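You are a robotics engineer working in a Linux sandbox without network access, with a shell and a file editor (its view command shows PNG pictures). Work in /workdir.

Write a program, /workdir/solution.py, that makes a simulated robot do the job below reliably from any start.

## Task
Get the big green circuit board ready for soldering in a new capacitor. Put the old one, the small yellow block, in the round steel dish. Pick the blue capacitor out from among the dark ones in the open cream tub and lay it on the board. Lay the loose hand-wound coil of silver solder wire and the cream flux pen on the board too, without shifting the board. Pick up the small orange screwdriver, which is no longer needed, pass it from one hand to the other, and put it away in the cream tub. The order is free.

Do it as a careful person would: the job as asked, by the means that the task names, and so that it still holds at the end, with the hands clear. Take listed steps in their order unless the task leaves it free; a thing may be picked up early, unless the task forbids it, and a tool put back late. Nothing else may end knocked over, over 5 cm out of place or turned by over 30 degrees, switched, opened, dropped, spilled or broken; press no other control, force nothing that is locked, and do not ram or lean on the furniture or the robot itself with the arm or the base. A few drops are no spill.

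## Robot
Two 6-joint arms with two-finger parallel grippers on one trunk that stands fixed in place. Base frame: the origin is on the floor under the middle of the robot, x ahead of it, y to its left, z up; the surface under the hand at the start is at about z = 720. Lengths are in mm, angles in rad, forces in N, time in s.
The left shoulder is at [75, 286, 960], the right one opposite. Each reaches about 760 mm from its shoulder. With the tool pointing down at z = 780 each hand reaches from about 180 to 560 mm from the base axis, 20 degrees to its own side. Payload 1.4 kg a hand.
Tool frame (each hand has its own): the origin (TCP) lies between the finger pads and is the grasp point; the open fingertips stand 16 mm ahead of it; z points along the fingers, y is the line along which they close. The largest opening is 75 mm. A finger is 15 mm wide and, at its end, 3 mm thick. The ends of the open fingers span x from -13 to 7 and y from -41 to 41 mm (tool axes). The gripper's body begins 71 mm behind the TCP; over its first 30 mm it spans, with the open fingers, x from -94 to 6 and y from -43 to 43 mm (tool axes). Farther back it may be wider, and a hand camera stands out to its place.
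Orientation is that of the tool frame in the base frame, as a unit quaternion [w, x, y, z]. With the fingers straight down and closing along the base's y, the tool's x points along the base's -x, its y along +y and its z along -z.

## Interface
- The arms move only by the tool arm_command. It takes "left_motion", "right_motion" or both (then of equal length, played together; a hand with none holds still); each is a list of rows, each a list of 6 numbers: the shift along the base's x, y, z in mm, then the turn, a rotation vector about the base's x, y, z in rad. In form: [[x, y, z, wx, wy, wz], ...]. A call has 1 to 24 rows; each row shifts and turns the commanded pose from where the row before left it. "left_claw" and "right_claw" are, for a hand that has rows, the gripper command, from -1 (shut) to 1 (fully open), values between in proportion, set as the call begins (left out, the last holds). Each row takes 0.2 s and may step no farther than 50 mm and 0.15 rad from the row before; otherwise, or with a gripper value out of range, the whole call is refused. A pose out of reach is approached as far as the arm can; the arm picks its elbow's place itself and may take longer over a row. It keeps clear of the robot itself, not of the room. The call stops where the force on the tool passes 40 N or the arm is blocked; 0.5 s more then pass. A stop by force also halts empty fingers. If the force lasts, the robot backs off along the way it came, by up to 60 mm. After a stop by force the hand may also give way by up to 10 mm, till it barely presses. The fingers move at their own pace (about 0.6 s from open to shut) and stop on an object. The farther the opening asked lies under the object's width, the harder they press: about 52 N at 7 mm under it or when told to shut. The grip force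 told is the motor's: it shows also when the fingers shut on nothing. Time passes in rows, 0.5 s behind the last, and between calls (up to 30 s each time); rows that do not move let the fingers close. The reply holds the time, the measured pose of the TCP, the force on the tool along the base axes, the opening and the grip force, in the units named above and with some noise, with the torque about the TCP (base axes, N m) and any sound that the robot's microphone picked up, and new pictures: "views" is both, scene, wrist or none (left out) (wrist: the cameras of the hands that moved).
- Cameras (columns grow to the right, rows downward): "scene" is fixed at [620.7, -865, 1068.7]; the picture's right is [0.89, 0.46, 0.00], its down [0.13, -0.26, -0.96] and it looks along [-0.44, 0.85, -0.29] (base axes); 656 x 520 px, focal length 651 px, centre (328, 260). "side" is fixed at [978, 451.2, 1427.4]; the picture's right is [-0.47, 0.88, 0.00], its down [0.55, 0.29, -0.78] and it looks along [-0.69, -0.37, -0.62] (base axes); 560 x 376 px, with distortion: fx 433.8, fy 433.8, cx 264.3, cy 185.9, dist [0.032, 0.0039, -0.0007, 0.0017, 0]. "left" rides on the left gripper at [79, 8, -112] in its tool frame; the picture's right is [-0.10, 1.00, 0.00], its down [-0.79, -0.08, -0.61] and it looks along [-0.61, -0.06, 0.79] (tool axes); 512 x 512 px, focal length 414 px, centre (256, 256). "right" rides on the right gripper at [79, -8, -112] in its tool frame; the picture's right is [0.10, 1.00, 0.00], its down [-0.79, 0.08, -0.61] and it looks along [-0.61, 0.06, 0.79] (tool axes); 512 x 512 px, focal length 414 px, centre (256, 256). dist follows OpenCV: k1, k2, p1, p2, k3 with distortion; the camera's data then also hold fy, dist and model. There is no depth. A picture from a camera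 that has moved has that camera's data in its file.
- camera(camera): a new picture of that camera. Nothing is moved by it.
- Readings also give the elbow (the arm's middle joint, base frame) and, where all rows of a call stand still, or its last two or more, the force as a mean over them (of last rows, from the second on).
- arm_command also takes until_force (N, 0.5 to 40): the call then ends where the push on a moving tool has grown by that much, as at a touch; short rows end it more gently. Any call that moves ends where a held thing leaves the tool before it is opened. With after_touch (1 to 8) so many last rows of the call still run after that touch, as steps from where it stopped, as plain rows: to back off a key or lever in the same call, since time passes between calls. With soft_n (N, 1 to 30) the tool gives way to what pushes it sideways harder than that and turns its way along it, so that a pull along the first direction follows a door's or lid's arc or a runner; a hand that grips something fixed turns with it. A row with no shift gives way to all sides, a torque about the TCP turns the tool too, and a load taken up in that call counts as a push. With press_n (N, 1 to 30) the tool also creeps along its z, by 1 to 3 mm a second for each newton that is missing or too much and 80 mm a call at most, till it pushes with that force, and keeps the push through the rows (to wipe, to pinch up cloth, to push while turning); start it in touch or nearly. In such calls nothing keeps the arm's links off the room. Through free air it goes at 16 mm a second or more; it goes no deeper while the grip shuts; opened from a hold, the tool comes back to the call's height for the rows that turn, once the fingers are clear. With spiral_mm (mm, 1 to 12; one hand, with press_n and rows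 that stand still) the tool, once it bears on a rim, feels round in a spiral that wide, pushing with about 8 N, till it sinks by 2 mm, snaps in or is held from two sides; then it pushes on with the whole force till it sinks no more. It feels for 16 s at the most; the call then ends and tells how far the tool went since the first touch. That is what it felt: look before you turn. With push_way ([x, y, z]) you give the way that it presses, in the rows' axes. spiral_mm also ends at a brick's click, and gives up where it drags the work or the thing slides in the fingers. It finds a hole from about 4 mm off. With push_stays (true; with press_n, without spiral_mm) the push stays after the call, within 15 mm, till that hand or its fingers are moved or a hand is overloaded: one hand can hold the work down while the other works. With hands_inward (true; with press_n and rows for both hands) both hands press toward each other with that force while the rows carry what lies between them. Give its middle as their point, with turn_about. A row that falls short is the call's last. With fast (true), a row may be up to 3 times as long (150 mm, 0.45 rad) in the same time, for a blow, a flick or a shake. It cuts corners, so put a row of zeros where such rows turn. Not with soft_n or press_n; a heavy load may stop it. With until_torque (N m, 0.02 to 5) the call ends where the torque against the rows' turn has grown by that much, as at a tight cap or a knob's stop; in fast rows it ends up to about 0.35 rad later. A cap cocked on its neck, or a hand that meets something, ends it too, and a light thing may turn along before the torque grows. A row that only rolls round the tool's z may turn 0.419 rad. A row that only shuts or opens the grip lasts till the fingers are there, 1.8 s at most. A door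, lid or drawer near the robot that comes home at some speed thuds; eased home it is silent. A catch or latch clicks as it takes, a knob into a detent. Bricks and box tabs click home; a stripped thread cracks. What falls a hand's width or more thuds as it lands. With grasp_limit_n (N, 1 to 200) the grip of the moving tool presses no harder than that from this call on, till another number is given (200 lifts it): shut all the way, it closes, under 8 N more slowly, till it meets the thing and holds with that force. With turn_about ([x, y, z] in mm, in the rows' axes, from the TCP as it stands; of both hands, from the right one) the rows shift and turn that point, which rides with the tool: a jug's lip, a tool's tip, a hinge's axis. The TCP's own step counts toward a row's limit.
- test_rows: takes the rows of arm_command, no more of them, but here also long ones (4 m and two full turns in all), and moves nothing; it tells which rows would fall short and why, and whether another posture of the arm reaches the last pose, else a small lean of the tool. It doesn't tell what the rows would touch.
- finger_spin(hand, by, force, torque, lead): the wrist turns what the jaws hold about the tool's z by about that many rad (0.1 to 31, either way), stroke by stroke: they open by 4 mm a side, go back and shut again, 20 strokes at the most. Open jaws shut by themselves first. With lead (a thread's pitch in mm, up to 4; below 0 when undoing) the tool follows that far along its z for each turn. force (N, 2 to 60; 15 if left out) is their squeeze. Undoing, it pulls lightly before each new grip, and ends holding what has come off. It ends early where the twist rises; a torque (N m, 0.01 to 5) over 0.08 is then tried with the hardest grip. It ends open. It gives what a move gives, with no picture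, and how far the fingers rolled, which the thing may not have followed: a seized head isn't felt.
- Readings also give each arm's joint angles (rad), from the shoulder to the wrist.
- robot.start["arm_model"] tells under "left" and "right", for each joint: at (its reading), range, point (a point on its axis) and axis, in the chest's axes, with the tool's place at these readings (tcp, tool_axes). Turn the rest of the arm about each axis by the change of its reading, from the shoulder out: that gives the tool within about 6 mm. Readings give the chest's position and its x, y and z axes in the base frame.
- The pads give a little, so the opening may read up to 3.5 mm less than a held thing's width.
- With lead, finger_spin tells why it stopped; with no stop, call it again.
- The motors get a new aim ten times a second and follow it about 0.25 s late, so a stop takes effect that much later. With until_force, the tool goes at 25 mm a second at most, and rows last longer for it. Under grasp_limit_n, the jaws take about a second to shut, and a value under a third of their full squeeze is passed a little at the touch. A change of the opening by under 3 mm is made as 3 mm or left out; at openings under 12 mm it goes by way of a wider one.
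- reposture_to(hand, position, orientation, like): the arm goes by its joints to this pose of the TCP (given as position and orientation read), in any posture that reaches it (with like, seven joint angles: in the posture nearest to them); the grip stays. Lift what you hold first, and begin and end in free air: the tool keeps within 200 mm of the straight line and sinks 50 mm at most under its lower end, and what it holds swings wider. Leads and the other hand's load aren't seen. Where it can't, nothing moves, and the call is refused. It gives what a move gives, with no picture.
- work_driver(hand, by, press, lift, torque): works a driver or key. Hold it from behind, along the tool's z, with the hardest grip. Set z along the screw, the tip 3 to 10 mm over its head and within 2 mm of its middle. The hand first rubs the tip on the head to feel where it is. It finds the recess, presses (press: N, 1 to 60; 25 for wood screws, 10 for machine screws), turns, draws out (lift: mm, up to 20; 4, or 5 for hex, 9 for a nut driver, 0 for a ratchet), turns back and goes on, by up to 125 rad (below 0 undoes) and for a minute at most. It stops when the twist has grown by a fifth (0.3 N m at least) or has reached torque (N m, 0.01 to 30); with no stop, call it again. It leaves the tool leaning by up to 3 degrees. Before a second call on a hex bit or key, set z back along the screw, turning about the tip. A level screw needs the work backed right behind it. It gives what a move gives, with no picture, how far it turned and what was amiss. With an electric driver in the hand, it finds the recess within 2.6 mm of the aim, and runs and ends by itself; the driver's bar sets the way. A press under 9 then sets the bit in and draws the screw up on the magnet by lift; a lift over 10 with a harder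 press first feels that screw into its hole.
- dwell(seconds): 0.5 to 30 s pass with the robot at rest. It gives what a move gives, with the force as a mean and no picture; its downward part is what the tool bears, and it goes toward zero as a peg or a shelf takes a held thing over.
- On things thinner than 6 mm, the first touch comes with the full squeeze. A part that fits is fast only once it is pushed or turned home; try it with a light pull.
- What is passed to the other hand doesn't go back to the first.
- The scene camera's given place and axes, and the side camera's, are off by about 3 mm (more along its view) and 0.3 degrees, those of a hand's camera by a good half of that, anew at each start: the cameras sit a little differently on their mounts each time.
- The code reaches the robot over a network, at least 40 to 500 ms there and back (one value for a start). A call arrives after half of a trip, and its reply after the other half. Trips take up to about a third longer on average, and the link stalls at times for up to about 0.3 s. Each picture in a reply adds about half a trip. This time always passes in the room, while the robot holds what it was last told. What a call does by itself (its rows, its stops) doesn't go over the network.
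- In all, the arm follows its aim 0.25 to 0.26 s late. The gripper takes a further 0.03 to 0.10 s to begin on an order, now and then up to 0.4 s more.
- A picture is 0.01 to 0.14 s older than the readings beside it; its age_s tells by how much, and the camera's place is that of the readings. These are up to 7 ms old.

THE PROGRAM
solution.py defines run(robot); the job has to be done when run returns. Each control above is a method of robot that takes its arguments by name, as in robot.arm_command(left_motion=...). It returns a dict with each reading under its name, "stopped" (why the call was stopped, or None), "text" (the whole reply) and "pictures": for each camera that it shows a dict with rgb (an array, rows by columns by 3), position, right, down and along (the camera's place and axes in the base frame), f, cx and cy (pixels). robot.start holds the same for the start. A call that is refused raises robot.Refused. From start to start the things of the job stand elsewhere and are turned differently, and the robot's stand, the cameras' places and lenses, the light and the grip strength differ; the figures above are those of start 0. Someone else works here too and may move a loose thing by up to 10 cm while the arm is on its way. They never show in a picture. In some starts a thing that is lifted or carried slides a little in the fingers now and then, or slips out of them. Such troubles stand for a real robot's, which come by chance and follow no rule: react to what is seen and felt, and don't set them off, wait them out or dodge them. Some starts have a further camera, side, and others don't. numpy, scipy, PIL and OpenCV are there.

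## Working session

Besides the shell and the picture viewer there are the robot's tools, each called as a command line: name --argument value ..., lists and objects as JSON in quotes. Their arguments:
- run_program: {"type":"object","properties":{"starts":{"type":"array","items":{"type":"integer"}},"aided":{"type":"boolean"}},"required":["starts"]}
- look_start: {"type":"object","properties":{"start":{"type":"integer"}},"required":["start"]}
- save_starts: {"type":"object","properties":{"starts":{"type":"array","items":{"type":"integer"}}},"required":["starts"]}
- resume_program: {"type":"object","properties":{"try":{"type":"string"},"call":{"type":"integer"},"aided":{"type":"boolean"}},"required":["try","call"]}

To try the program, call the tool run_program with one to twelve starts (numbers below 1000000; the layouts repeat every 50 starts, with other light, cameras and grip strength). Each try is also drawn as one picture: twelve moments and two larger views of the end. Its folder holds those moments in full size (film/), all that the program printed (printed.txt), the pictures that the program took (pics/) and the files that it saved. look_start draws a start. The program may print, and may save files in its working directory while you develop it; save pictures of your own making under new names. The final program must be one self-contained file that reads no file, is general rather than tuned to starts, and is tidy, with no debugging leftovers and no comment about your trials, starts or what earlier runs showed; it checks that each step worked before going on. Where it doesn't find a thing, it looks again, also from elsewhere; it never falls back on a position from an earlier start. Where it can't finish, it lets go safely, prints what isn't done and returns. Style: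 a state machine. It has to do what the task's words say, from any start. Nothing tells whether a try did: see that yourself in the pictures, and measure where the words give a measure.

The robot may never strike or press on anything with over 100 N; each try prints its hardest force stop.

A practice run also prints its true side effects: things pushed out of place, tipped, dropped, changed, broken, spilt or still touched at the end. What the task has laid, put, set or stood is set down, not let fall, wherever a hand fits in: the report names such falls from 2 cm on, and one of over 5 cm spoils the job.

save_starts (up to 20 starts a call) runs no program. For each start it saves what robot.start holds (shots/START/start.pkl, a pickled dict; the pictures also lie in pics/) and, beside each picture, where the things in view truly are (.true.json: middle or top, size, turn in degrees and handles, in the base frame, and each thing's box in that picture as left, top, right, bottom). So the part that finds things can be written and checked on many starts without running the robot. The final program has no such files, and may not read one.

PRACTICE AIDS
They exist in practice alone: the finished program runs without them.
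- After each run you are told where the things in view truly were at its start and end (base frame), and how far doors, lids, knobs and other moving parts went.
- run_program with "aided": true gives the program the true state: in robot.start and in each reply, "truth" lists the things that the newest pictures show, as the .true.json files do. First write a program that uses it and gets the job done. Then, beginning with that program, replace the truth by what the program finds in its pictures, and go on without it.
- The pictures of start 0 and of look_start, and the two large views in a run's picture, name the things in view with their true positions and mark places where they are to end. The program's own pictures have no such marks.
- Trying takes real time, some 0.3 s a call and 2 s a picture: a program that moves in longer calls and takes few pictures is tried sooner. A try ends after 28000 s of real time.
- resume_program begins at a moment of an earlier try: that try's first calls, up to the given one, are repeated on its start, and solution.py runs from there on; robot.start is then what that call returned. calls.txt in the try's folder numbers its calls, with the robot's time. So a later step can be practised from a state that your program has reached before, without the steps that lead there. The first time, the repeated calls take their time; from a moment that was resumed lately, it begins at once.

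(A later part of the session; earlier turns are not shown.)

```bash
cd /workdir && cat src/35_bench.py src/40_plan.py
```

```text
# --------------------------------------------------------------------------
# The bench: where things are and how much room they leave
# --------------------------------------------------------------------------

def corner_gap(beyond):
    """Signed distances from a square corner, given the distances beyond its faces."""
    return np.linalg.norm(np.maximum(beyond, 0), axis=-1) + np.minimum(beyond.max(axis=-1), 0)


def box_gap(points, half):
    """Signed distances from a box that is centred on the origin."""
    return corner_gap(np.abs(points) - half)


def area_around(point, reach):
    return np.repeat(point[:2], 2) + reach * np.array([-1, 1, -1, 1])


class Wall(NamedTuple):
    """The wall of a vessel, in the frame of its rim: a square with round corners."""
    straight: float
    rim_radius: float
    floor_radius: float
    depth: float
    thickness: float

    def beyond(self, points):
        radius = np.interp(points[..., 2], (-self.depth, 0), (self.floor_radius, self.rim_radius))
        return box_gap(points[..., :2], self.straight) - radius

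    def gap(self, points, within):
        """Signed distances from the wall for points that come down within it or outside it."""
        across = -self.beyond(points) if within else self.beyond(points * [1, 1, 0])
        return corner_gap(np.stack([across - self.thickness / 2, points[..., 2]], axis=-1))

    def mouth(self):
        return loop(0, self.rim_radius - self.thickness, self.straight)

    def hull(self):
        return np.vstack([loop(0, self.rim_radius + self.thickness, self.straight),
                          loop(-self.depth, self.floor_radius + self.thickness, self.straight)])


WALLS = {TUB: Wall(57, 29, 18.5, 66.5, 5), DISH: Wall(0, 43, 37, 34, 3)}
SOLDER_JOINTS = 3.0     # how far they stand out from the board's face
WORK_AREA = (130, 720, -680, 680)
BOARD_HALF = BOARD.points.max(axis=0)[:2]
TUB_FLOOR = Patch(-80, 81, -80, 81, -56, 2.0)


class Bench:
    def __init__(self):
        self.poses = {}
        self.level = TABLE_Z
        self.clutter = self.heaps = np.zeros(TUB_FLOOR.points().shape[:2])
        self.first_views = []   # of the bench before anything was moved
        self.first_poses = {}

    def inset(self, goal, points):
        """How far points lie inside the outline of the board or of a vessel."""
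        local = self.poses[goal].local(points) * [1, 1, 0]
        return -(WALLS[goal].beyond(local) if goal in WALLS else box_gap(local[..., :2], BOARD_HALF))

    def floor(self, goal):
        """The frame of the face on which the board, a vessel or (None) the table bears things."""
        if goal is None:
            return flat_pose(0, 0, self.level)
        pose = self.poses[goal]
        return Pose(pose.place((-WALLS[goal].depth if goal in WALLS else SOLDER_JOINTS) * UP), pose.R)

    def support(self, point):
        """The board or vessel under a point, if any."""
        return next((goal for goal in GOALS if goal in self.poses and self.inset(goal, point) > 0),
                    None)

    def bears(self, goal, thing):
        pose = self.poses[thing]
        overhang = -self.inset(goal, pose.place(thing.points)).min()
        return self.support(pose.p) is goal and (goal in WALLS or overhang < 15)

    def ground(self, points):
        """The height of the face under each point."""
        heights = np.full(points.shape[:-1], self.level)
        for goal in self.poses.keys() & GOALS:
            floor = self.floor(goal)
            plane = points[..., 2] - floor.local(points)[..., 2] / floor.R[2, 2]
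            heights = np.where(self.inset(goal, points) > 0, plane, heights)
        return heights

    def room(self, points, thing, support):
        """The distance from each point to whatever is in the way of a thing on its support."""
        gaps = [np.full(points.shape[:-1], np.inf)]
        for shape in self.poses.keys() - {thing} - ({support} & {BOARD}):
            local = self.poses[shape].local(points)
            if shape in WALLS:
                gaps.append(WALLS[shape].gap(local, shape is support))
            elif shape is BOARD:
                gaps.append(box_gap(local + 25 * UP, np.r_[BOARD_HALF, 25]))
            else:
                gaps.append(box_gap(local, np.maximum(shape.points.max(axis=0), shape.height)))
        return np.min(gaps, axis=0)

    def filled(self, views, rise):
        """Where in a layer of the tub all views show something dark or printed, from 0 to 1.
        The blue capacitor, which is taken out, counts only as lying on something."""
        tub, layer = self.poses[TUB], TUB_FLOOR.points() + rise * UP
        points = tub.place(layer)
        seen = np.full(layer.shape[:2], 0.05)
        covered = 0.5 * seen
        for view in views:
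            eye = tub.local(view.pose.p)
            at_rim = layer + (eye - layer) * layer[..., 2:] / (layer[..., 2:] - eye[2])
            visible = view.shows(points) & (WALLS[TUB].beyond(at_rim) < -6)
            if visible.mean() > 0.3:
                plain = 1.0 + view.sample(view.rgb[..., 1], points)
                shade = ndimage.grey_opening(plain, 3)
                dark = ramp(shade / np.percentile(shade[visible], 70), 0.7, 0.5)
                printed = ndimage.grey_dilation(ramp(plain / shade, 1.25, 1.45) * visible, 9)
                blue = ndimage.grey_dilation(view.sample(view.colour("blue"), points), 9) > 0.5
                weight = visible * (300 / np.linalg.norm(eye)) ** 2
                seen += weight
                covered += weight * np.where(blue, rise == 0, np.maximum(dark, printed))
        return ramp(ndimage.grey_closing(covered / seen, 5), 0.5, 0.9)

    def map_clutter(self, views):
        """Note where the tub's floor is covered, and with a wide margin where things are heaped."""
        low, high = self.filled(views, 0), self.filled(views, 24)
        self.clutter = ndimage.gaussian_filter(low, 2) ** 2
        self.heaps = ndimage.gaussian_filter(np.minimum(low, high), 9, mode="constant") ** 3

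    def read_tub_map(self, values, points):
        cells = (self.poses[TUB].local(points)[..., :2] - TUB_FLOOR.x0) / TUB_FLOOR.step
        return ndimage.map_coordinates(values, np.moveaxis(cells, -1, 0), order=1, mode="nearest")

    def resting(self, shape, pose):
        """The pose with the tilt of the board or the dish, if the thing lies there."""
        support = None if shape in GOALS else self.support(pose.p)
        if support is None:
            return pose
        face = self.poses[support]
        return Pose(pose.p, face.R @ turn((pose.yaw - face.yaw) * UP))

    def screened(self, views, shape, support):
        """The views as far as the vessels' walls let them show a thing on that support."""
        views = [copy.copy(view) for view in views]
        for view, vessel in itertools.product(views, WALLS.keys() & self.poses.keys() - {shape}):
            wall, pose = WALLS[vessel], self.poses[vessel]
            if vessel is support:
                view.free = view.free & view.cover(pose.place(wall.mouth()), 0)
            elif support not in WALLS:
                view.free = view.free & ~view.cover(pose.place(wall.hull()), 2)
        return views

    def sight(self, shape, views, guess, motions):
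        support = None if shape in GOALS else self.support(guess.p)
        return fit(shape, self.screened(views, shape, support), self.resting(shape, guess), motions)

    def stands(self, goal, views):
        """Tells whether the pictures agree that the board or a vessel has kept its place."""
        sighting = self.sight(goal, views, self.poses[goal], freedom(6, 1, 0, 0.05))
        return sighting.agreement > 0.3 and np.linalg.norm(sighting.pose.p - self.poses[goal].p) < 10

    def confirm(self, shape, views, rise=1.0):
        """Tells whether the pictures show a thing near where it is believed, and notes where."""
        pose = self.poses[shape]
        motions = freedom(6, rise, 0, 0.15)
        others = guesses(shape, self.screened(views, shape, self.support(pose.p)),
                         area_around(pose.p, shape.radius + 40),
                         lambda _: pose.p[2] - shape.height, count=1)
        sighting = max((self.sight(shape, views, guess, motions)
                        for guess in [pose] + [guess for guess, _ in others]),
                       key=lambda sighting: sighting.agreement * sighting.amount)
        seen = sighting.agreement > 0.4 and sighting.amount > 0.25
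        if seen:
            self.poses[shape] = shape.turned_like(sighting.pose, pose)
        return seen

    def candidates(self, shape, views):
        if shape in GOALS:
            yield from guesses(shape, views, WORK_AREA, lambda _: self.level)
            return
        yield from guesses(shape, self.screened(views, shape, None), WORK_AREA, self.ground)
        for vessel, heap in ((DISH, 0), (TUB, 0), (TUB, 20)):
            if vessel in self.poses:
                middle = self.floor(vessel).p
                yield from guesses(shape, self.screened(views, shape, vessel),
                                   area_around(middle, vessel.radius),
                                   lambda _: middle[2] + heap, count=1)

    def is_look_alike(self, shape, sighting):
        """Tells whether the same was already there while the thing itself lay elsewhere."""
        if (shape not in self.first_poses
                or np.linalg.norm(sighting.pose.p - self.first_poses[shape].p) < shape.radius):
            return False
        before = self.sight(shape, self.first_views, sighting.pose, freedom(4, 4, 0, 0.1))
        return before.agreement > 0.75 * sighting.agreement and before.amount > 0.8

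    def search(self, shape, views):
        """Tells whether the pictures show a thing anywhere, and notes where."""
        found = []
        for guess, score in self.candidates(shape, views):
            rise = 15 if shape not in GOALS and self.support(guess.p) is TUB else 4
            motions = freedom(20, rise, 0.1 * (shape in (BOARD, DISH)), 0.5)
            sighting = self.sight(shape, views, guess, motions)
            if sighting.agreement > 0.4 and sighting.amount > 0.6:
                found.append((score * sighting.agreement, sighting, motions))
        for _, sighting, motions in sorted(found, key=lambda entry: -entry[0]):
            if not self.is_look_alike(shape, sighting):
                pose = self.sight(shape, views, sighting.pose, motions).pose
                self.poses[shape] = shape.turned_like(pose, self.poses.get(shape, pose))
                return True
        return False

    def take_stock(self):
        """Find everything in the first pictures.  Tells whether nothing is missing."""
        self.poses, self.first_poses = {}, {}
        found = [self.search(shape, self.first_views) for shape in GOALS + BLOCKS + RODS + (COIL,)]
        self.first_poses = dict(self.poses)
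        self.level = np.median([pose.p[2] - shape.height for shape, pose in self.poses.items()
                                if shape in (TUB, BOARD, OLD_CAPACITOR) + RODS] or [TABLE_Z])
        if TUB in self.poses:
            self.map_clutter(self.first_views)
        return all(found)


# --------------------------------------------------------------------------
# Planning: how to take a thing, where to pass it over and where to lay it
# --------------------------------------------------------------------------

PITCHES = np.array([-20, -10, 0, 10, 20, 25, 30, 35, 40]) * DEG
SLIMMEST_PITCH = 20 * DEG
BLUNT_PITCH = 31 * DEG  # at which the fingers' backs do not overhang what lies beyond a thing
CLUTTER_X = 450.0       # beyond which the bench is crowded
IN_SIGHT = np.array([-18, 0, 155])  # the point that a hand's camera sees best, in the tool frame
GRASP_PLAYS = (24, 15)  # how much wider than a thing the fingers open to take it
RELEASE_PLAY = 9.0      # and to let go of it
RELEASE_GAP = 3.0       # left under a thing, so that the hand does not press on its support
TAKING_OPENING = 42.0
CROSSING = 110 * DEG    # between the hands when they pass a thing over
PASSING_COST = 3.0      # of passing over a thing that need not be


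@dataclass(eq=False)
class Errand:
    thing: Shape
    goal: Shape
    station: float = 0.0    # its place on the board, to the left of the middle
    pass_over: bool = False
    taker: str = None       # the hand that it has been passed to
    setbacks: int = 0
    laid: bool = False      # set down by the hand, as opposed to fallen
    done: bool = False      # and seen there


class Contact(NamedTuple):
    """A hand at a thing, to take it or to let it go."""
    cost: float
    hand: str
    hold: Hold
    thing: Pose
    tool: Pose
    opening: float
    passing: bool = False   # whether the thing is to go on to the other hand

    @property
    def grip(self):
        """The tool's pose in the thing's frame."""
        return self.thing.inverse() @ self.tool


def other(hand):
    return HANDS[1 - HANDS.index(hand)]


def cheapest(options, count=1):
    return sorted((option for option in options if option[0] < np.inf),
                  key=lambda option: option[0])[:count]


def dearer(contacts, costs):
    """The contacts with costs added, cheapest first."""
    return cheapest([c._replace(cost=c.cost + cost) for c, cost in zip(contacts, costs)], None)


def crowding(gap, wanted):
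    """The cost of a gap that is narrower than wanted."""
    return np.where(gap > 0, 4 * ramp(gap, wanted, 0) ** 2, np.inf)


def hold_cost(hold):
    return hold.width / 40 + (hold.along / 30) ** 2


def grip_at(hold, pitch, depth):
    """The tool in a thing's frame, with the thing's middle `depth` short of the fingertips."""
    axes = hand_axes(hold.heading, pitch)
    return Pose([hold.along, 0, 0] - axes @ [-0.35 * depth, 0, FINGERTIP - depth], axes)


def lowest_point(tool, opening):
    tips = tool.place(box_corners((-FINGER_FRONT, FINGER_FRONT),
                                  (-opening / 2 - 3, opening / 2 + 3), (FINGERTIP,)))
    return tips[tips[:, 2].argmin()]


class Planner:
    def __init__(self, arms, bench):
        self.arms = arms
        self.bench = bench
        self.shunned = []   # tool poses at which a step has failed

    def strain(self, hand, tools):
        """The cost of poses for an arm: little, unless a joint is near its end."""
        arm = self.arms[hand]
        joints, reached = arm.solve(tools)
        margin = np.minimum(joints - arm.limits[0], arm.limits[1] - joints)
        return np.where(reached, np.sum(ramp(margin, 0.4, 0) ** 2, axis=1), np.inf)

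    def lookouts(self, hand, point):
        """Poses from which a hand's camera sees a place, from up to three sides."""
        arm, poses = self.arms[hand], []
        for side in (0, -50, 50):
            options = []
            for pitch in (0, -12, 12, -25, 22, 32):
                axes = hand_axes(arm.bearing(point) + side * DEG, pitch * DEG)
                options.append(Pose(np.r_[point[:2], self.bench.level + 15] - axes @ IN_SIGHT, axes))
            clear = [pose.place(hand_points(FULL_OPENING))[:, 0].min() > TRUNK_FRONT - 15
                     for pose in options]
            poses += list(itertools.compress(options, arm.solve(options)[1] & clear))[:1]
        return poses

    def rate(self, contacts, thing, support, room=14):
        """Contacts of one hand, cheapest first, with the cost of room and reach added."""
        if not contacts:
            return []
        shapes = {opening: hand_points(opening) for opening in {c.opening for c in contacts}}
        points = np.array([c.tool.place(shapes[c.opening]) for c in contacts])
        gaps = self.bench.room(points, thing, support).min(axis=1)
        costs = (2.5 * crowding(gaps + 5, room + 5)
                 + 2.5 * crowding(points[..., 0].min(axis=1) - TRUNK_FRONT + 6, 25))
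        for tool in self.shunned:
            apart = np.array([way(tool, c.tool) for c in contacts]) / np.repeat([20, 0.3], 3)
            costs += 3 * np.exp(-np.sum(apart ** 2, axis=1))
        contacts = dearer(contacts, costs)
        for z in (TRAVEL_Z, None):
            if contacts:
                tools = [c.tool.at_height(z) if z else c.tool for c in contacts]
                contacts = dearer(contacts, self.strain(contacts[0].hand, tools) / 2)
        return contacts

    def grasps(self, thing, hand):
        pose = self.bench.poses[thing]
        tips = pose.p[2] - thing.height + (3 if thing in BLOCKS else 0)
        leans = np.array([0, -8, 8, -15, 15] if thing in RODS else [0]) * DEG
        best_pitch, facing = (BLUNT_PITCH, 4) if pose.p[0] > CLUTTER_X else (SLIMMEST_PITCH, 0.3)
        contacts = []
        for hold, pitch, lean, play in itertools.product(thing.holds, PITCHES, leans, GRASP_PLAYS):
            frame, opening = pose.rolled(lean), hold.width + play
            heights = [lowest_point(frame @ grip_at(hold, pitch, depth), opening)[2]
                       for depth in (30, -10)]
            tool = frame @ grip_at(hold, pitch, np.interp(tips, heights, (30, -10)))
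            cost = (((pitch - best_pitch) / 0.35) ** 2 + (lean / 0.1) ** 2 + hold_cost(hold)
                    + (GRASP_PLAYS[0] - play) / 5 + facing * (1 - tool.R[1, 1]))
            contacts.append(Contact(cost, hand, hold, frame, tool, opening))
        return self.rate(contacts, thing, self.bench.support(pose.p))

    def rests_on_board(self, errand):
        board = self.bench.poses[BOARD]
        wanted = errand.station * np.sign(board.R[1, 1])
        uphill = np.arctan2(board.R[2, 1], board.R[2, 0])
        yaws = uphill + np.arange(0, 360, 15) * DEG
        for yaw, x, y in itertools.product(yaws, range(-45, 46, 15), range(-135, 136, 15)):
            rest = flat_pose(x, y, errand.thing.height, yaw)
            edge = -box_gap(rest.place(errand.thing.points)[:, :2], BOARD_HALF).max()
            cost = (x / 40) ** 2 + ((y - wanted) / 50) ** 2 + crowding(edge, 20)
            if errand.thing in RODS:
                cost += 8 * np.sin(yaw - uphill) ** 2
            yield cost, yaw, rest

    def rests_in_vessel(self, errand):
        wall, floor = WALLS[errand.goal], self.bench.floor(errand.goal)
        span = np.arange(-wall.straight - 9, wall.straight + 10, 3)
        places = box_corners(span, span, (errand.thing.height,))
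        axis = np.outer(np.linspace(-1, 1, 14), [errand.thing.radius, 0, 0])
        for yaw in np.arange(0, 360, 5 if errand.goal is TUB else 15) * DEG:
            axes = turn(yaw * UP)
            points = places[:, None] + errand.thing.points @ axes.T - wall.depth * UP
            gaps = -wall.beyond(points).max(axis=1) - wall.thickness / 2
            if errand.goal is TUB:
                line = floor.place(places[:, None] + axis @ axes.T)
                clutter = self.bench.read_tub_map(self.bench.clutter, line)
                heaps = self.bench.read_tub_map(self.bench.heaps, line)
                costs = crowding(gaps + 1, 8) / 2 + 20 * clutter.mean(axis=1) + 60 * heaps.max(axis=1)
            else:
                costs = crowding(gaps, 20)
            yield from ((cost, yaw, Pose(place, axes)) for cost, place in zip(costs, places))

    @staticmethod
    def rests_on_table(errand):
        for yaw, x, y in itertools.product(ROUND, range(280, 401, 30), range(-540, 541, 30)):
            cost = ((x - 330) / 100) ** 2 + ((abs(y) - 380) / 150) ** 2
            yield cost, yaw, flat_pose(x, y, errand.thing.height, yaw)

    def rests(self, errand):
        """Poses in which the thing would be where it belongs: a few for each turn, with costs."""
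        floor, points = self.bench.floor(errand.goal), errand.thing.points
        options = {BOARD: self.rests_on_board,
                   None: self.rests_on_table}.get(errand.goal, self.rests_in_vessel)(errand)
        rests = []
        for _, group in itertools.groupby(options, key=lambda option: option[1]):
            group = [(cost, floor @ rest) for cost, _, rest in group if cost < np.inf]
            if group:
                gaps = self.bench.room(np.array([rest.place(points) for _, rest in group]),
                                       errand.thing, errand.goal).min(axis=1)
                rests += cheapest([(cost + crowding(gap, 20), rest)
                                   for (cost, rest), gap in zip(group, gaps)],
                                  6 if errand.goal is TUB else 40)
        return cheapest(rests, 200 if errand.thing in RODS else 400)

    def set_downs(self, errand, rests, held):
        """The ways to lay a held thing down, cheapest first."""
        leans = np.array([0, -10, 10, -20, 20, -30, 30] if errand.thing in RODS else [0]) * DEG
        opening, contacts = held.hold.width + RELEASE_PLAY, []
        for lean in leans:
            roll = flat_pose(0, 0, 0).rolled(lean)
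            grip = roll @ held.grip
            fall = RELEASE_GAP - min(lowest_point(grip, opening)[2] + errand.thing.height, 0)
            extra = (lean / 0.5) ** 2 + (fall / (10 if errand.goal is TUB else 4)) ** 2
            for cost, rest in rests:
                rest = rest.shifted(fall * UP)
                contacts.append(Contact(cost + extra, held.hand, held.hold, rest @ roll, rest @ grip,
                                        opening))
        if errand.goal is TUB and contacts:
            fingers = hand_points(opening)
            fingers = np.array([c.tool.place(fingers[fingers[:, 2] > -30]) for c in contacts])
            heaps = self.bench.read_tub_map(self.bench.heaps, fingers)
            contacts = dearer(contacts, 400 * heaps.max(axis=1))
        return self.rate(contacts, errand.thing, errand.goal, 8 if errand.goal is TUB else 14)

    def best_with_set_down(self, errand, rests, contacts):
        """Of ways to take a thing, the one that costs least together with laying it down."""
        best = []
        for contact in cheapest(contacts, None):
            if not rests or best and contact.cost + rests[0][0] > best[0].cost - 0.8:
                break
            best = cheapest(best + [contact._replace(cost=contact.cost + set_down.cost)
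                                    for set_down in self.set_downs(errand, rests, contact)[:1]])
        return best

    def best_with_passing(self, errand, rests, grasps):
        """Of ways to take a rod, the one that costs least together with the other hand's part."""
        firsts = {(grasp.hand, grasp.hold): grasp for grasp in reversed(cheapest(grasps, None))}
        return cheapest(grasp._replace(cost=grasp.cost + PASSING_COST + taking.cost, passing=True)
                        for grasp in cheapest(firsts.values(), 6)
                        for taking in self.taking(errand, rests, grasp))

    def grasp(self, errand):
        """How to take the thing.  Once it has been passed over, it stays with the second hand."""
        grasps = [grasp for hand in HANDS for grasp in self.grasps(errand.thing, hand)]
        rests, best = self.rests(errand), []
        if errand.taker or not errand.pass_over:
            best = self.best_with_set_down(errand, rests, [grasp for grasp in grasps
                                                           if errand.taker in (None, grasp.hand)])
        settled = best and (errand.taker or best[0].cost < 2 * PASSING_COST)
        if errand.thing in RODS and not settled:
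            best = cheapest(best + self.best_with_passing(errand, rests, grasps))
        if not best:
            raise Setback("no hand can take it and bring it to its place")
        return best[0]

    def set_down(self, errand, held):
        options = self.set_downs(errand, self.rests(errand), held)
        if not options:
            raise Setback("its place is out of reach")
        return options[0]

    def taking(self, errand, rests, given):
        """How the other hand had best take a rod over, as a list of one or none."""
        return self.best_with_set_down(errand, rests, [
            Contact(((pitch - SLIMMEST_PITCH) / 0.25) ** 2 + hold_cost(hold), other(given.hand),
                    hold, flat_pose(0, 0, 0), grip_at(hold, pitch, 10), TAKING_OPENING)
            for hold in errand.thing.holds for pitch in np.array([10, 20, 30]) * DEG
            if hold.along != given.hold.along and hold.heading == given.hold.heading])

    def meeting(self, errand, held):
        """The giver's pose and the taker's contact for passing a rod over."""
        takings = self.taking(errand, self.rests(errand), held)
        if not takings:
            raise Setback("the other hand cannot bring it to its place")
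        taking = takings[0]
        side = (1 if held.hand == "right" else -1) * np.cos(held.hold.heading)
        sites = [flat_pose(x, y, TRAVEL_Z + 14, held.hold.heading + yaw * DEG).rolled(side * lean * DEG)
                 for x, y, yaw, lean in itertools.product(range(340, 461, 30), range(-240, 241, 40),
                                                          (-15, 0, 15), (45, 55, 65))]
        turned = [site.rolled(-side * CROSSING) for site in sites]
        costs = (self.strain(held.hand, [site @ held.grip for site in sites])
                 + self.strain(taking.hand, [site @ taking.grip for site in turned])
                 + [np.sum(((site.p[:2] - (400, 0)) / 200) ** 2) + site.R[1, 0] ** 2
                    + (abs(site.R[2, 1]) - np.sin(CROSSING / 2)) ** 2 for site in sites])
        best = np.argmin(costs)
        if costs[best] == np.inf:
            raise Setback("the hands cannot meet")
        return (sites[best] @ held.grip,
                taking._replace(thing=turned[best], tool=turned[best] @ taking.grip))
```

```bash
cd /workdir && cat src/25_see.py src/20_calib.py dev/logwrap.py; ls runs | tail -30; cat dev/tr.py dev/why.py dev/pics.py dev/watch.py
```

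```text
# --------------------------------------------------------------------------
# The things, and finding them in pictures
# --------------------------------------------------------------------------

ROUND = np.linspace(0, 2 * np.pi, 24, endpoint=False) + np.pi / 24


def block(size):
    return box_corners(*[(-length / 2, length / 2) for length in size])


def rod(*sections):
    """Points round the x axis, from (x, radius) pairs."""
    return np.array([(x, radius * np.cos(a), radius * np.sin(a))
                     for x, radius in sections for a in ROUND[::2]])


def loop(z, radius, straight=0.0):
    """Points of a level circle, or of a square with round corners."""
    ring = np.column_stack([np.cos(ROUND), np.sin(ROUND)])
    return np.column_stack([radius * ring + straight * np.sign(ring), np.full(len(ring), z)])


class Part(NamedTuple):
    """A convex part of one colour, and at how many points its outline is probed."""
    colour: str
    corners: np.ndarray
    probes: int = 48


class Hold(NamedTuple):
    """A way to grip a thing: where along it, with the hand turned how, over what width."""
    along: float
    heading: float
    width: float


def holds(along, *widths):
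    """Holds from evenly spaced sides, given the widths over half a turn."""
    return tuple(Hold(along, k * np.pi / len(widths), width) for k, width in enumerate(widths * 2))


@dataclass(frozen=True, eq=False)
class Shape:
    """A thing in its own frame."""
    name: str
    parts: tuple
    height: float       # of its origin over what it rests on
    symmetry: float     # the turn after which it looks the same; 0 if it is round
    holds: tuple = ()
    slack: float = 2.0  # how far its outline may lie from the model's
    hole: float = 0.0   # radius of a middle that one sees through

    @property
    def points(self):
        return np.vstack([part.corners for part in self.parts])

    @property
    def radius(self):
        return np.linalg.norm(self.points[:, :2], axis=1).max()

    def turned_like(self, pose, model):
        """Of the poses in which the thing looks the same, the one nearest to the model."""
        angle = model.yaw - pose.yaw
        if self.symmetry:
            angle = self.symmetry * round(angle / self.symmetry)
        return Pose(pose.p, pose.R @ turn(angle * UP))


OLD_CAPACITOR = Shape("yellow capacitor", (Part("yellow", block((30, 20, 14))),),
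                      height=7, symmetry=np.pi, holds=holds(0, 20, 30))
NEW_CAPACITOR = Shape("blue capacitor", (Part("blue", block((44, 36, 18))),),
                      height=9, symmetry=np.pi, holds=holds(0, 36, 44))
COIL = Shape("coil of solder", (Part("pale", loop(0, 23)),),
             height=6, symmetry=0, holds=holds(0, *[47] * 12), slack=3.5, hole=13)
PEN = Shape("flux pen", (Part("cream", rod((-57.5, 10.5), (-20, 9))),
                         Part("tan", rod((-20, 6.5), (3, 6.5)), probes=24),
                         Part("grey", rod((3, 5.5), (57.5, 5.5)))),
            height=8, symmetry=2 * np.pi, holds=holds(-38, 19) + holds(-2, 13) + holds(34, 12))
SCREWDRIVER = Shape("screwdriver",
                    (Part("orange", rod((-65.5, 4.5), (-62, 6.3), (-8, 6.3), (9, 4.5))),
                     Part("pale", rod((9, 1.5), (65.5, 1.2)), probes=18)),
                    height=6.3, symmetry=2 * np.pi, holds=holds(-50, 12) + holds(-14, 12))
DISH = Shape("steel dish", (Part("pale", loop(0, 44.5)),), height=38, symmetry=0, slack=2.5)
TUB = Shape("tub", (Part("pale", np.vstack([loop(0, 31, 59), loop(-5, 31, 59), loop(-69, 20, 57)])),),
            height=69.5, symmetry=np.pi / 2, slack=3.0)
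BOARD = Shape("circuit board", (Part("green", block((177, 348, 0))),),
              height=24.5, symmetry=np.pi, slack=3.0)

BLOCKS = (OLD_CAPACITOR, NEW_CAPACITOR)
RODS = (PEN, SCREWDRIVER)
GOALS = (BOARD, TUB, DISH)


class Sighting(NamedTuple):
    pose: Pose
    agreement: float    # the share of the outline in sight that the pictures bear out
    amount: float       # how many outlines' worth they bear out


def freedom(shift, rise, tilt, spin):
    """Likely motions of a thing, as columns of shift and turn."""
    return np.diag([shift, shift, rise, tilt, tilt, spin]).astype(float)


def outline(view, corners, count):
    """Points along the outline of a convex part, their pixels and the outward normals."""
    pixels = view.project(corners)
    ring = cv2.convexHull(pixels.astype(np.float32), returnPoints=False)[:, 0]
    ring = np.r_[ring, ring[0]]
    sides = np.diff(pixels[ring], axis=0)
    run = np.r_[0, np.cumsum(np.linalg.norm(np.diff(corners[ring], axis=0), axis=1))]
    stations = (np.arange(count) + 0.5) / count * run[-1]
    points = np.column_stack([np.interp(stations, run, c) for c in corners[ring].T])
    side = sides[np.searchsorted(run, stations).clip(1, len(sides)) - 1] + 1e-9
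    return points, view.project(points), unit(np.column_stack([side[:, 1], -side[:, 0]]))


def edges(view, part, pose, reach):
    """Looks across a part's outline for where its colour ends.  For each outline point in
    sight: the point, the normal, how far out the edge is (px; NaN if none) and px per mm."""
    points, pixels, normals = outline(view, pose.place(part.corners), part.probes)
    scale = view.focal[0] / np.maximum(view.pose.local(points)[:, 2], 30)
    half, window = 12, 6 if reach < 5 else 4
    stride = np.maximum(reach * scale, 4) / half
    ticks = np.arange(-half - window, half + window) + 0.5
    probes = (pixels[:, None] + (stride[:, None] * ticks + 0.7)[..., None] * normals[:, None])
    probes = probes.astype(np.float32)

    def windows(image, how):
        sums = np.pad(cv2.remap(image, probes, None, how), ((0, 0), (1, 0))).cumsum(1, float)
        means = (sums[:, window:] - sums[:, :-window]) / window
        return means[:, :-window], means[:, window:]

    inside, outside = windows(view.colour(part.colour), cv2.INTER_LINEAR)
    clear = np.minimum(*windows(view.free, cv2.INTER_NEAREST)) > 0.99
    contrast = (inside - outside) * clear
    places = np.arange(-half, half + 1)
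    best = np.argmax(contrast * (1 - 0.3 * np.abs(places) / half), axis=1)
    offsets = np.where(contrast[np.arange(len(best)), best] > 0.3, places[best] * stride, np.nan)
    seen = clear[:, half]
    return points[seen], normals[seen], offsets[seen], scale[seen]


def fit(shape, views, guess, motions):
    """Move a guessed pose till the thing's outline lies on the edges in the pictures."""
    views = [view for view in views if view.shows(guess.place(shape.points)).any()]
    top = shape.points[:, 2].max()
    amounts = np.zeros(motions.shape[1])
    pose = guess

    def trust(points):
        """Low edges count less, since they often lie in shadow."""
        return np.interp(pose.local(points)[:, 2], (-shape.height, top), (0.2, 1))

    for reach in (12, 12, 8, 5, 4, 3):
        normal, pull = np.eye(len(amounts)), -amounts
        for view, part in itertools.product(views, shape.parts):
            points, normals, offsets, scale = edges(view, part, pose, reach)
            ways = motions[:3].T[:, None] + np.cross(motions[3:].T[:, None], points - pose.p)
            slopes = np.sum((view.project(points + 0.01 * ways) - view.project(points))
                            * normals, axis=2) / 0.01
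            doubt = 1 + (2.5 * offsets / np.maximum(reach * scale, 4)) ** 2
            weight = np.nan_to_num(0.2 * trust(points) / doubt)
            normal = normal + (slopes * weight) @ slopes.T
            pull = pull + slopes @ (weight * np.nan_to_num(offsets))
        amounts = amounts + np.linalg.solve(normal, pull)
        pose = Pose(guess.p + motions[:3] @ amounts, turn(motions[3:] @ amounts) @ guess.R)

    agreeing = in_sight = count = 0.0
    for view, part in itertools.product(views, shape.parts):
        points, _, offsets, scale = edges(view, part, pose, 2 * shape.slack)
        close = np.abs(offsets) <= np.maximum(shape.slack * scale, 1.5)
        agreeing += trust(points) @ (close * scale)
        in_sight += trust(points) @ scale
        count += close.sum()
    return Sighting(pose, agreeing / max(in_sight, 1e-6),
                    count / sum(part.probes for part in shape.parts))


def footprints(shape, yaw, step):
    """For each part a kernel that answers to its colour inside it and to none around it."""
    rim = 6 + shape.radius / 12
    middle = int((shape.radius + rim + 4) / step) + 1
    masks = []
    for part in shape.parts:
        cells = (part.corners @ turn(yaw * UP).T)[:, 1::-1] / step + middle
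        masks.append(np.zeros((2 * middle + 1,) * 2, np.uint8))
        cv2.fillConvexPoly(masks[-1], cv2.convexHull(np.round(cells * 8).astype(np.int32)), 1,
                           shift=3)
    gaps = np.array([ndimage.distance_transform_edt(1 - mask) * step for mask in masks])
    hole = np.hypot(*(np.indices(masks[0].shape) - middle)) * step < shape.hole
    kernels = []
    for mask, gap in zip(masks, gaps):
        inside = (mask > 0) & ~hole
        around = [(gap <= gaps.min(axis=0)) & (gap > 3) & (gap < 3 + rim)] + [hole] * hole.any().item()
        kernel = inside / inside.sum() - np.mean([area / area.sum() for area in around], axis=0)
        kernels.append(kernel.astype(np.float32))
    return kernels


def guesses(shape, views, area, surface, count=5):
    """Likely poses, with their scores, of a thing in an area (x from, to; y from, to).
    `surface` is a function that gives the height of what it would lie on."""
    patch = Patch(*area, 0, 2.0 if shape.radius < 80 else 4.0)
    grid = patch.points()
    grid[..., 2] = surface(grid) + shape.height
    maps = np.zeros((len(shape.parts),) + grid.shape[:2], np.float32)
    total = np.full(grid.shape[:2], 0.02, np.float32)
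    for view in views:
        pixels = view.project(grid).astype(np.float32)
        line = view.pose.p - grid
        sharpness = view.focal[0] * np.maximum(line[..., 2], 0) / np.sum(line ** 2, axis=-1)
        weight = cv2.remap(view.free, pixels, None, cv2.INTER_NEAREST) * sharpness
        total += weight
        for layer, part in zip(maps, shape.parts):
            layer += weight * cv2.remap(view.colour(part.colour), pixels, None, cv2.INTER_LINEAR)
    yaws = np.arange(0, shape.symmetry or 0.01, min(0.4, 6 * patch.step / shape.radius))
    scores = np.array([np.mean([cv2.filter2D(layer / total, -1, kernel) for layer, kernel
                                in zip(maps, footprints(shape, yaw, patch.step))], axis=0)
                       for yaw in yaws])
    best = scores.max(axis=0)
    peaks = np.argwhere((best == ndimage.maximum_filter(best, 15)) & (best > 0.08))
    peaks = sorted(map(tuple, peaks), key=lambda cell: -best[cell])[:count]
    return [(flat_pose(*grid[cell], yaws[scores[:, cell[0], cell[1]].argmax()]), best[cell])
            for cell in peaks]


# --------------------------------------------------------------------------
# Calibration: the arms' errors, from spots that several pictures share
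# --------------------------------------------------------------------------

class Spots(NamedTuple):
    places: np.ndarray
    slants: np.ndarray
    looks: np.ndarray
    angles: np.ndarray


def find_spots(view):
    """Distinctive spots on the bench, described as they would look from above."""
    patch = Patch(150, 900, -620, 620, TABLE_Z + 10, 0.9)
    grid = patch.points()
    grey = (255 * (cv2.cvtColor(view.rgb, cv2.COLOR_RGB2GRAY) / 255) ** 0.7).astype(np.uint8)
    above, free = cv2.split(view.sample(np.dstack([grey, view.free]), grid))
    free = cv2.erode(free, np.ones((9, 9), np.uint8))
    left, top, width, height = cv2.boundingRect(free)
    if min(width, height) < 30:
        return None
    window = np.s_[top:top + height, left:left + width]
    sift = cv2.SIFT_create(1500, contrastThreshold=0.02)
    keys, looks = sift.detectAndCompute(above[window], free[window])
    if len(keys) < 10:
        return None
    columns, rows = np.array([key.pt for key in keys]).T
    places = patch.point(rows + top, columns + left)
    return Spots(places, view.slants(view.project(places)),
                 np.sqrt(looks / looks.sum(axis=1, keepdims=True)),
                 np.array([key.angle for key in keys]))


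def match_spots(a, b):
    """Index pairs of the spots that are the same in two pictures."""
    unlike = 2 - 2 * a.looks @ b.looks.T
    apart = np.hypot(*(np.subtract.outer(a.places[:, k], b.places[:, k]) for k in (0, 1)))
    turned = np.abs((np.subtract.outer(a.angles, b.angles) + 180) % 360 - 180)
    unlike[(apart > 130) | (turned > 35)] = 4
    best = unlike.argmin(axis=1)
    first, second = np.partition(unlike, 1, axis=1)[:, :2].T
    mutual = unlike.argmin(axis=0)[best] == np.arange(len(best))
    own = np.flatnonzero(mutual & (first < 0.6 * second) & (first < 0.3))
    if len(own) >= 10:
        _, agree = cv2.findHomography(a.places[own, :2], b.places[best[own], :2], cv2.RANSAC, 8)
        if agree is not None and agree.sum() >= 8:
            return np.column_stack([own, best[own]])[agree[:, 0] > 0]
    return np.zeros((0, 2), int)


def track_spots(views):
    """Sightings of shared spots: in which view, of which spot, at what slant, roughly where."""
    found = [(k, spots) for k, spots in enumerate(map(find_spots, views)) if spots]
    starts = np.cumsum([0] + [len(spots.places) for _, spots in found])
    pairs = np.vstack([match_spots(found[a][1], found[b][1]) + starts[[a, b]]
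                       for a, b in itertools.combinations(range(len(found)), 2)])
    links = sparse.coo_matrix((np.ones(len(pairs)), pairs.T), shape=(starts[-1],) * 2)
    count, spot = connected_components(links, directed=False)
    view = np.repeat([k for k, _ in found], np.diff(starts))
    tally = np.zeros((count, len(views)), int)
    np.add.at(tally, (spot, view), 1)
    keep = ((tally.sum(axis=1) >= 2) & (tally.max(axis=1) == 1))[spot]
    return (view[keep], np.unique(spot[keep], return_inverse=True)[1],
            np.vstack([spots.slants for _, spots in found])[keep],
            np.vstack([spots.places for _, spots in found])[keep])


def camera_slopes(view):
    """How the camera shifts and turns with the view's own play and with its arm's errors."""
    if view.arm is None:
        return np.eye(6), None
    arm = view.arm
    _, R, pivots, axes = arm.chain(arm.true_joints(view.joints))
    joints = np.hstack([np.cross(axes, view.pose.p - arm.errors[Arm.BASE] - pivots), axes]).T
    return joints, np.hstack([joints, joints[:, 1:4] * arm.loads(view.joints), np.eye(6, 3),
                              np.kron(np.eye(2), R)])


def calibrate(arms, views):
    """Adjust the arms' errors till all pictures agree (a bundle adjustment).
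    Returns for each arm how many sightings bear the result out."""
    view_of, spot_of, slants, rough = track_spots(views)
    if len(spot_of) == 0:
        return [0] * len(arms)
    spots = np.column_stack([np.bincount(spot_of, c) / np.bincount(spot_of) for c in rough.T])
    unknowns = [arm.errors for arm in arms] + [view.play for view in views]
    first = np.cumsum([0] + [len(part) for part in unknowns])
    spread = np.concatenate([Arm.ERROR_SPREAD] * len(arms)
                            + [[0.12 * DEG] * 6 if view.arm else [3.0] * 3 + [0.2 * DEG] * 3
                               for view in views])
    focal = np.array([view.focal[0] for view in views])[view_of]
    spot_stiffness = np.array([1e-6, 1e-6, 1e-5])
    on_bench = np.ones(len(spots), bool)

    def blocks(data, columns, width):
        return sparse.bsr_matrix((data, columns, np.arange(len(data) + 1)),
                                 shape=(data.shape[1] * len(data), data.shape[2] * width)).tocsr()

    for tolerance in np.maximum(0.8, 60 * 0.7 ** np.arange(24)):
        to_cameras = np.zeros((len(views), 6, first[-1]))
        for k, view in enumerate(views):
            own, shared = camera_slopes(view)
            to_cameras[k, :, first[len(arms) + k]:first[len(arms) + k + 1]] = own
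            if view.arm:
                index = arms.index(view.arm)
                to_cameras[k, :, first[index]:first[index + 1]] = shared
        to_cameras = to_cameras.reshape(-1, first[-1])

        axes = np.array([view.pose.R.T for view in views])[view_of]
        lines = spots[spot_of] - np.array([view.pose.p for view in views])[view_of]
        local = apply(axes, lines)
        depth = np.maximum(local[:, 2], 50)
        seen = local[:, :2] / depth[:, None]
        miss = (seen - slants) * focal[:, None]
        off = np.linalg.norm(miss, axis=1)
        on_bench &= np.abs(spots[:, 2] - TABLE_Z) < 200
        weight = on_bench[spot_of] / np.hypot(1, off / tolerance) / max(0.7, tolerance / 4)
        by_spot = ((axes[:, :2] - seen[..., None] * axes[:, 2:])
                   * (weight * focal / depth)[:, None, None])
        by_camera = np.concatenate([-by_spot, np.cross(by_spot, lines[:, None])], axis=2)

        C, S = blocks(by_camera, view_of, len(views)), blocks(by_spot, spot_of, len(spots))
        miss = (miss * weight[:, None]).ravel()
        firmness = np.tile(np.diag(spot_stiffness), (len(spots), 1, 1))
        np.add.at(firmness, spot_of, by_spot.swapaxes(1, 2) @ by_spot)
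        give = blocks(np.linalg.inv(firmness), np.arange(len(spots)), len(spots))
        spot_pull = S.T @ miss + ((spots - rough[0]) * UP * spot_stiffness).ravel()
        coupling = C.T @ S
        normal = (C.T @ C - coupling @ give @ coupling.T).toarray()
        pull = C.T @ miss - coupling @ (give @ spot_pull)
        step = -np.linalg.solve(to_cameras.T @ normal @ to_cameras + np.diag(spread ** -2),
                                to_cameras.T @ pull + np.concatenate(unknowns) / spread ** 2)
        spots -= (give @ (spot_pull + coupling.T @ (to_cameras @ step))).reshape(-1, 3)
        for part, change in zip(unknowns, np.split(step, first[1:-1])):
            part += change
        for view in views:
            view.update()
    agreeing = np.bincount(view_of[(off < 1.5) & on_bench[spot_of]], minlength=len(views))
    return [sum(count for count, view in zip(agreeing, views) if view.arm is arm) for arm in arms]




_run = run
def run(robot):
    import pickle, builtins, traceback
    log=[('start',{},robot.start)]
    class W:
        start=robot.start; Refused=robot.Refused
        def __getattr__(s,name):
            def f(**k):
                r=getattr(robot,name)(**k); log.append((name,k,r)); return r
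            return f
    global print, fit
    said=[]
    def print(*a):
        log.append(('print',' '.join(map(str,a)),{})); said.append(log[-1][1][:110])
    def plain(c): return c and dict(hand=c.hand,hold=tuple(c.hold),thing=tuple(c.thing),tool=tuple(c.tool),cost=c.cost)
    def wrap(name):
        f=getattr(Job,name); f=getattr(f,'inner',f)
        def g(self):
            log.append(('state',dict(name=name,thing=self.errand and self.errand.thing.name,plan=plain(self.plan),held=plain(self.held),
                poses={s.name:tuple(p) for s,p in self.bench.poses.items()},level=self.bench.level,errors={h:a.errors.copy() for h,a in self.body.arms.items()},cams={c:e.copy() for c,e in self.body.camera_errors.items()}),{}))
            return f(self)
        g.inner=f; setattr(Job,name,g)
    for st in State:
        if st is not State.DONE: wrap(st.name.lower())
    _st=getattr(Body.steer,'inner',Body.steer)
    def steer(self,hand,goal,*a,**k):
        p=self.pose(hand).p; _st(self,hand,goal,*a,**k); log[-1]=(log[-1][0],dict(log[-1][1],goal=goal.p,step=goal.p-p,miss=way(goal,self.pose(hand))),log[-1][2])
    steer.inner=_st; Body.steer=steer
    _fit=getattr(fit,'inner',fit)
    def fit(shape,views,guess,*a,**k):
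        s=_fit(shape,views,guess,*a,**k); log.append(('fit',dict(thing=shape.name,n=len(views),guess=tuple(guess),pose=tuple(s.pose),agreement=s.agreement,amount=s.amount),{})); return s
    fit.inner=_fit
    try: _run(W())
    finally:
        def small(r):
            r=dict(r)
            if 'pictures' in r: r['pictures']={c:dict(p,rgb=cv2.imencode('.png',np.ascontiguousarray(p['rgb']))[1]) for c,p in r['pictures'].items()}
            return r
        pickle.dump([(n,k,small(r)) for n,k,r in log],open('log.pkl','wb'))
        builtins.print(len(said),list(dict.fromkeys(said))[:6])
010_start2
010_start3
010_start4
010_start5
010_start7
010_start8
010_start9
011_start0
012_start13
012_start31
012_start50
012_start58
013_start13
013_start18
013_start22
013_start24
013_start26
013_start29
013_start33
013_start58
014_start13
014_start24
014_start26
014_start58
014_start60
014_start61
014_start64
014_start65
014_start66
014_start67
from common import *; from m import *; from t_see import N,OFF
import sys
NM={s.name:s for s in N}
def tpose(sh,r):
    for T in r.get('truth',[]):
        if T['name']==N[sh]:
            P=flat_pose(*T['centre'],T['yaw']*DEG); return Pose(P.place(OFF.get(sh,(0,0,0))),P.R),T['tilt']
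    return None,None
if __name__=='__main__':
  L=loadlog(sys.argv[1]); a=int(sys.argv[2]) if len(sys.argv)>2 else 0; b=int(sys.argv[3]) if len(sys.argv)>3 else 10**6
  brief=len(sys.argv)<3
  call=0; sh=None; A={h:Arm(h,L[0][2]) for h in HANDS}; line=''
  f=lambda v,d=0:'('+' '.join('%.*f'%(d,x) for x in v)+')'
  for n,k,r in L[1:]:
    if n not in('state','print','fit'): call+=1
    if n=='state':
        sh=NM.get(k['thing'])
        for h in HANDS: A[h].errors=k['errors'][h]
    if not a<=call<=b: continue
    if n=='state':
        if brief: print(('\n' if k['name']=='choose' else '')+'%s@%d'%(k['name']+(':'+k['thing'][:4] if k['name'] in('aim','find') else ''),call),end=' ')
        else: print('==',k['name'],k['thing'],k['plan'] and f(k['plan']['tool'][0]))
    elif n=='print': print('!!',k,end=' ' if brief else '\n')
    elif brief: continue
    elif n=='fit': print('   fit',k['thing'],k['n'],f(k['pose'][0],1),'%.0f'%(Pose(*k['pose']).yaw/DEG),'%.2f %.2f'%(k['agreement'],k['amount']))
    elif n=='arm_command':
        for h in HANDS:
            if h+'_motion' in k:
                q,P=A[h].reading(r); P=A[h].correction(q)@P; T,tilt=tpose(sh,r) if sh else (None,None)
                print(call,h[0],len(k[h+'_motion']),f(np.sum(k[h+'_motion'],0)[:3]),'uf' if 'until_force' in k else '','->',f(P.p,1),'F',f(r[h+'_wrist_force']),'w%.1f'%r[h+'_gripper_width'],(r['stopped'] or '')[:70],'T'+f(T.p) if T else '')
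    elif n=='camera':
        T,tilt=tpose(sh,r) if sh else (None,None); print(call,'cam',k['camera'],'T'+f(T.p)+' %.0f t%d'%(T.yaw/DEG,tilt) if T else '')
    else: print(call,n)
# the calls before each setback whose text matches
from tr import *
import subprocess
for run in runs(sys.argv[1]):
    out=subprocess.run(['python','tr.py',run,'0'],capture_output=True,text=True).stdout.splitlines()
    out=[l for l in out if ' cam ' not in l and ' fit ' not in l]
    hits=[i for i,l in enumerate(out) if l.startswith('!!') and sys.argv[2] in l][:int(sys.argv[4]) if len(sys.argv)>4 else 1]
    for i in hits: print(run,[l for l in out[:i] if l.startswith('==')][-1]); print(*out[i-int(sys.argv[3]):i],sep='\n')
from common import *
import sys
ims=[];lab=[]
for a in sys.argv[2:]:
    run,cs=a.split(':'); C=[e for e in loadlog(run) if e[0] not in('state','print','fit')]
    for c in cs.split(','):
        (n,p),=next(e[2]['pictures'] for e in C[int(c):] if e[2].get('pictures')).items(); ims.append(p['rgb'][:512,:560]); lab.append(f'{run} {c} {n}')
sheet(ims,int(sys.argv[1]),'a.png',lab)
# when do things other than the current one move?
from tr import *
def watch(run,lim=1.5):
    L=loadlog(run); call=0; last={}; st=None; out=[]
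    for n,k,r in L:
        if n=='state': st=k
        if n not in('state','print','fit','start'): call+=1
        for T in r.get('truth',[]):
            if 'yaw' not in T: continue
            v=np.r_[T['centre'],T['yaw'],T['tilt']]; p=last.setdefault(T['name'],v); d=v-p; d[3]=(d[3]+180)%360-180
            cur=st and st['thing'] and N[NM[st['thing']]]==T['name']
            if np.abs(d).max()>lim or cur:
                if not cur: out.append('%d %s:%s %s %s'%(call,st['name'],(st['thing'] or '')[:4],T['name'][:22],d.astype(int).tolist()))
                last[T['name']]=v
    return out
if __name__=='__main__':
  for run in runs(sys.argv[1]): print(run,*watch(run)[:12],sep='\n  ')
```

```bash
cd /workdir/dev && cat common.py; for s in 60 64 65; do python tr.py 014_start$s; echo; done; python tr.py 014_start64 0 | grep -n -i -E "force|stopp|blocked" | head; ls ../runs/014_start64; grep -i -n "stop" ../runs/014_start64/calls.txt | head
```

```text
import pickle, json, glob, os, numpy as np, cv2
def load(n):
    s=pickle.load(open(f'/workdir/shots/{n}/start.pkl','rb'))
    t={}
    for f in glob.glob(f'/workdir/shots/{n}/pics/*.true.json'):
        for th in json.load(open(f))['things']:
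            t.setdefault(th['name'],th)
    return s,t
def sheet(ims,cols,path,labels=None):
    h=max(i.shape[0] for i in ims); w=max(i.shape[1] for i in ims)
    rows=(len(ims)+cols-1)//cols
    S=np.zeros((rows*h,cols*w,3),np.uint8)
    for k,i in enumerate(ims):
        if i.ndim==2: i=np.dstack([i]*3)
        i=np.ascontiguousarray(i.astype(np.uint8))
        if labels is not None: 
            i=i.copy(); cv2.putText(i,str(labels[k]),(4,16),0,0.55,(255,255,0),1)
        S[k//cols*h:k//cols*h+i.shape[0],k%cols*w:k%cols*w+i.shape[1]]=i
    cv2.imwrite(path,S[...,::-1])
np.set_printoptions(precision=1,suppress=True,linewidth=190)
def loadlog(run):
    L=pickle.load(open(f'/workdir/runs/{run}/log.pkl','rb'))
    for n,k,r in L:
        for p in r.get('pictures',{}).values():
            if p['rgb'].ndim<3: p['rgb']=cv2.imdecode(p['rgb'],1)
    return L
def surveyed(run,count=None):
    """calibrated views of a run (cached)"""
    import m
    L=loadlog(run); b=m.Body(type('R',(),{'start':L[0][2]})); path=f'/workdir/dev/cache/{run}.pkl'
    def views():
        V=[]
        for i,(n,k,r) in enumerate(L):
            if 'left_position' in r: b.reply=r
            for c,p in r.get('pictures',{}).items():
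                V.append(b.view_of(c,p)); V[-1].name=c; V[-1].index=i; V[-1].truth={t['name']:t for t in r.get('truth',[])}
        return V
    if not os.path.exists(path):
        V=views()[:18]; m.calibrate(list(b.arms.values()),V)
        pickle.dump(({h:a.errors for h,a in b.arms.items()},[v.play for v in V]),open(path,'wb'))
    E,P=pickle.load(open(path,'rb'))
    for h in E: b.arms[h].errors=E[h]
    V=views()
    for v,p in zip(V,P): v.play=p; v.update()
    return b,V[:count],load(int(run.split('start')[1])%50)[1]
def runs(pat): return sorted((os.path.basename(p) for p in glob.glob(f'/workdir/runs/{pat}')),key=lambda r:(r[:3],int(r.split('start')[1])))
survey@0 
choose@21 aim:yell@21 !! yellow capacitor: it is no longer where it was recover@27 
choose@28 find:yell@28 aim:yell@38 grasp@43 lift@47 carry@51 set_down@55 check@60 
choose@66 aim:coil@66 sound@71 grasp@75 !! coil of solder: the fingers did not close on it recover@79 
choose@81 find:coil@81 aim:coil@91 sound@95 grasp@99 lift@103 carry@107 set_down@111 check@116 
choose@121 aim:blue@121 grasp@125 lift@129 carry@133 set_down@138 check@143 
choose@148 aim:flux@148 !! flux pen: it has shifted recover@153 
choose@154 find:flux@154 aim:flux@164 grasp@168 lift@173 carry@177 set_down@181 check@186 
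choose@191 aim:scre@191 grasp@196 lift@201 pass_over@205 carry@217 set_down@223 check@228 
choose@234 review@234 finish@253 
survey@0 
choose@21 aim:yell@21 grasp@26 lift@30 carry@34 set_down@38 check@43 
choose@49 aim:coil@49 sound@54 grasp@57 lift@61 carry@65 set_down@69 check@74 
choose@79 aim:blue@79 grasp@83 lift@87 carry@91 set_down@95 check@100 
choose@105 aim:flux@105 grasp@110 lift@114 carry@118 set_down@123 check@128 
choose@134 aim:scre@134 grasp@138 lift@142 pass_over@146 carry@158 set_down@163 check@168 
choose@174 review@174 finish@193 
survey@0 
choose@21 aim:yell@21 grasp@26 lift@30 carry@34 set_down@38 check@43 
choose@49 aim:coil@49 sound@54 grasp@58 lift@62 carry@66 set_down@70 check@75 
choose@80 aim:blue@80 grasp@84 lift@88 carry@91 set_down@96 check@101 
choose@106 aim:flux@106 grasp@112 lift@116 carry@120 set_down@125 check@130 
choose@135 aim:scre@135 grasp@140 lift@144 !! screwdriver: it has slipped from the fingers recover@147 
choose@147 find:scre@147 aim:scre@156 grasp@160 lift@164 pass_over@168 carry@180 set_down@185 check@190 
choose@196 review@196 finish@214 
222:114 r 2 (0 0 0)  -> (308.8 -318.5 731.2) F (-0 1 0) w10.6 stopped in row 1 (right hand): the force on the tool passed its limit  T(316 -322 728)
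calls.txt
film
film.png
log.pkl
pics
printed.txt
solution.py
```

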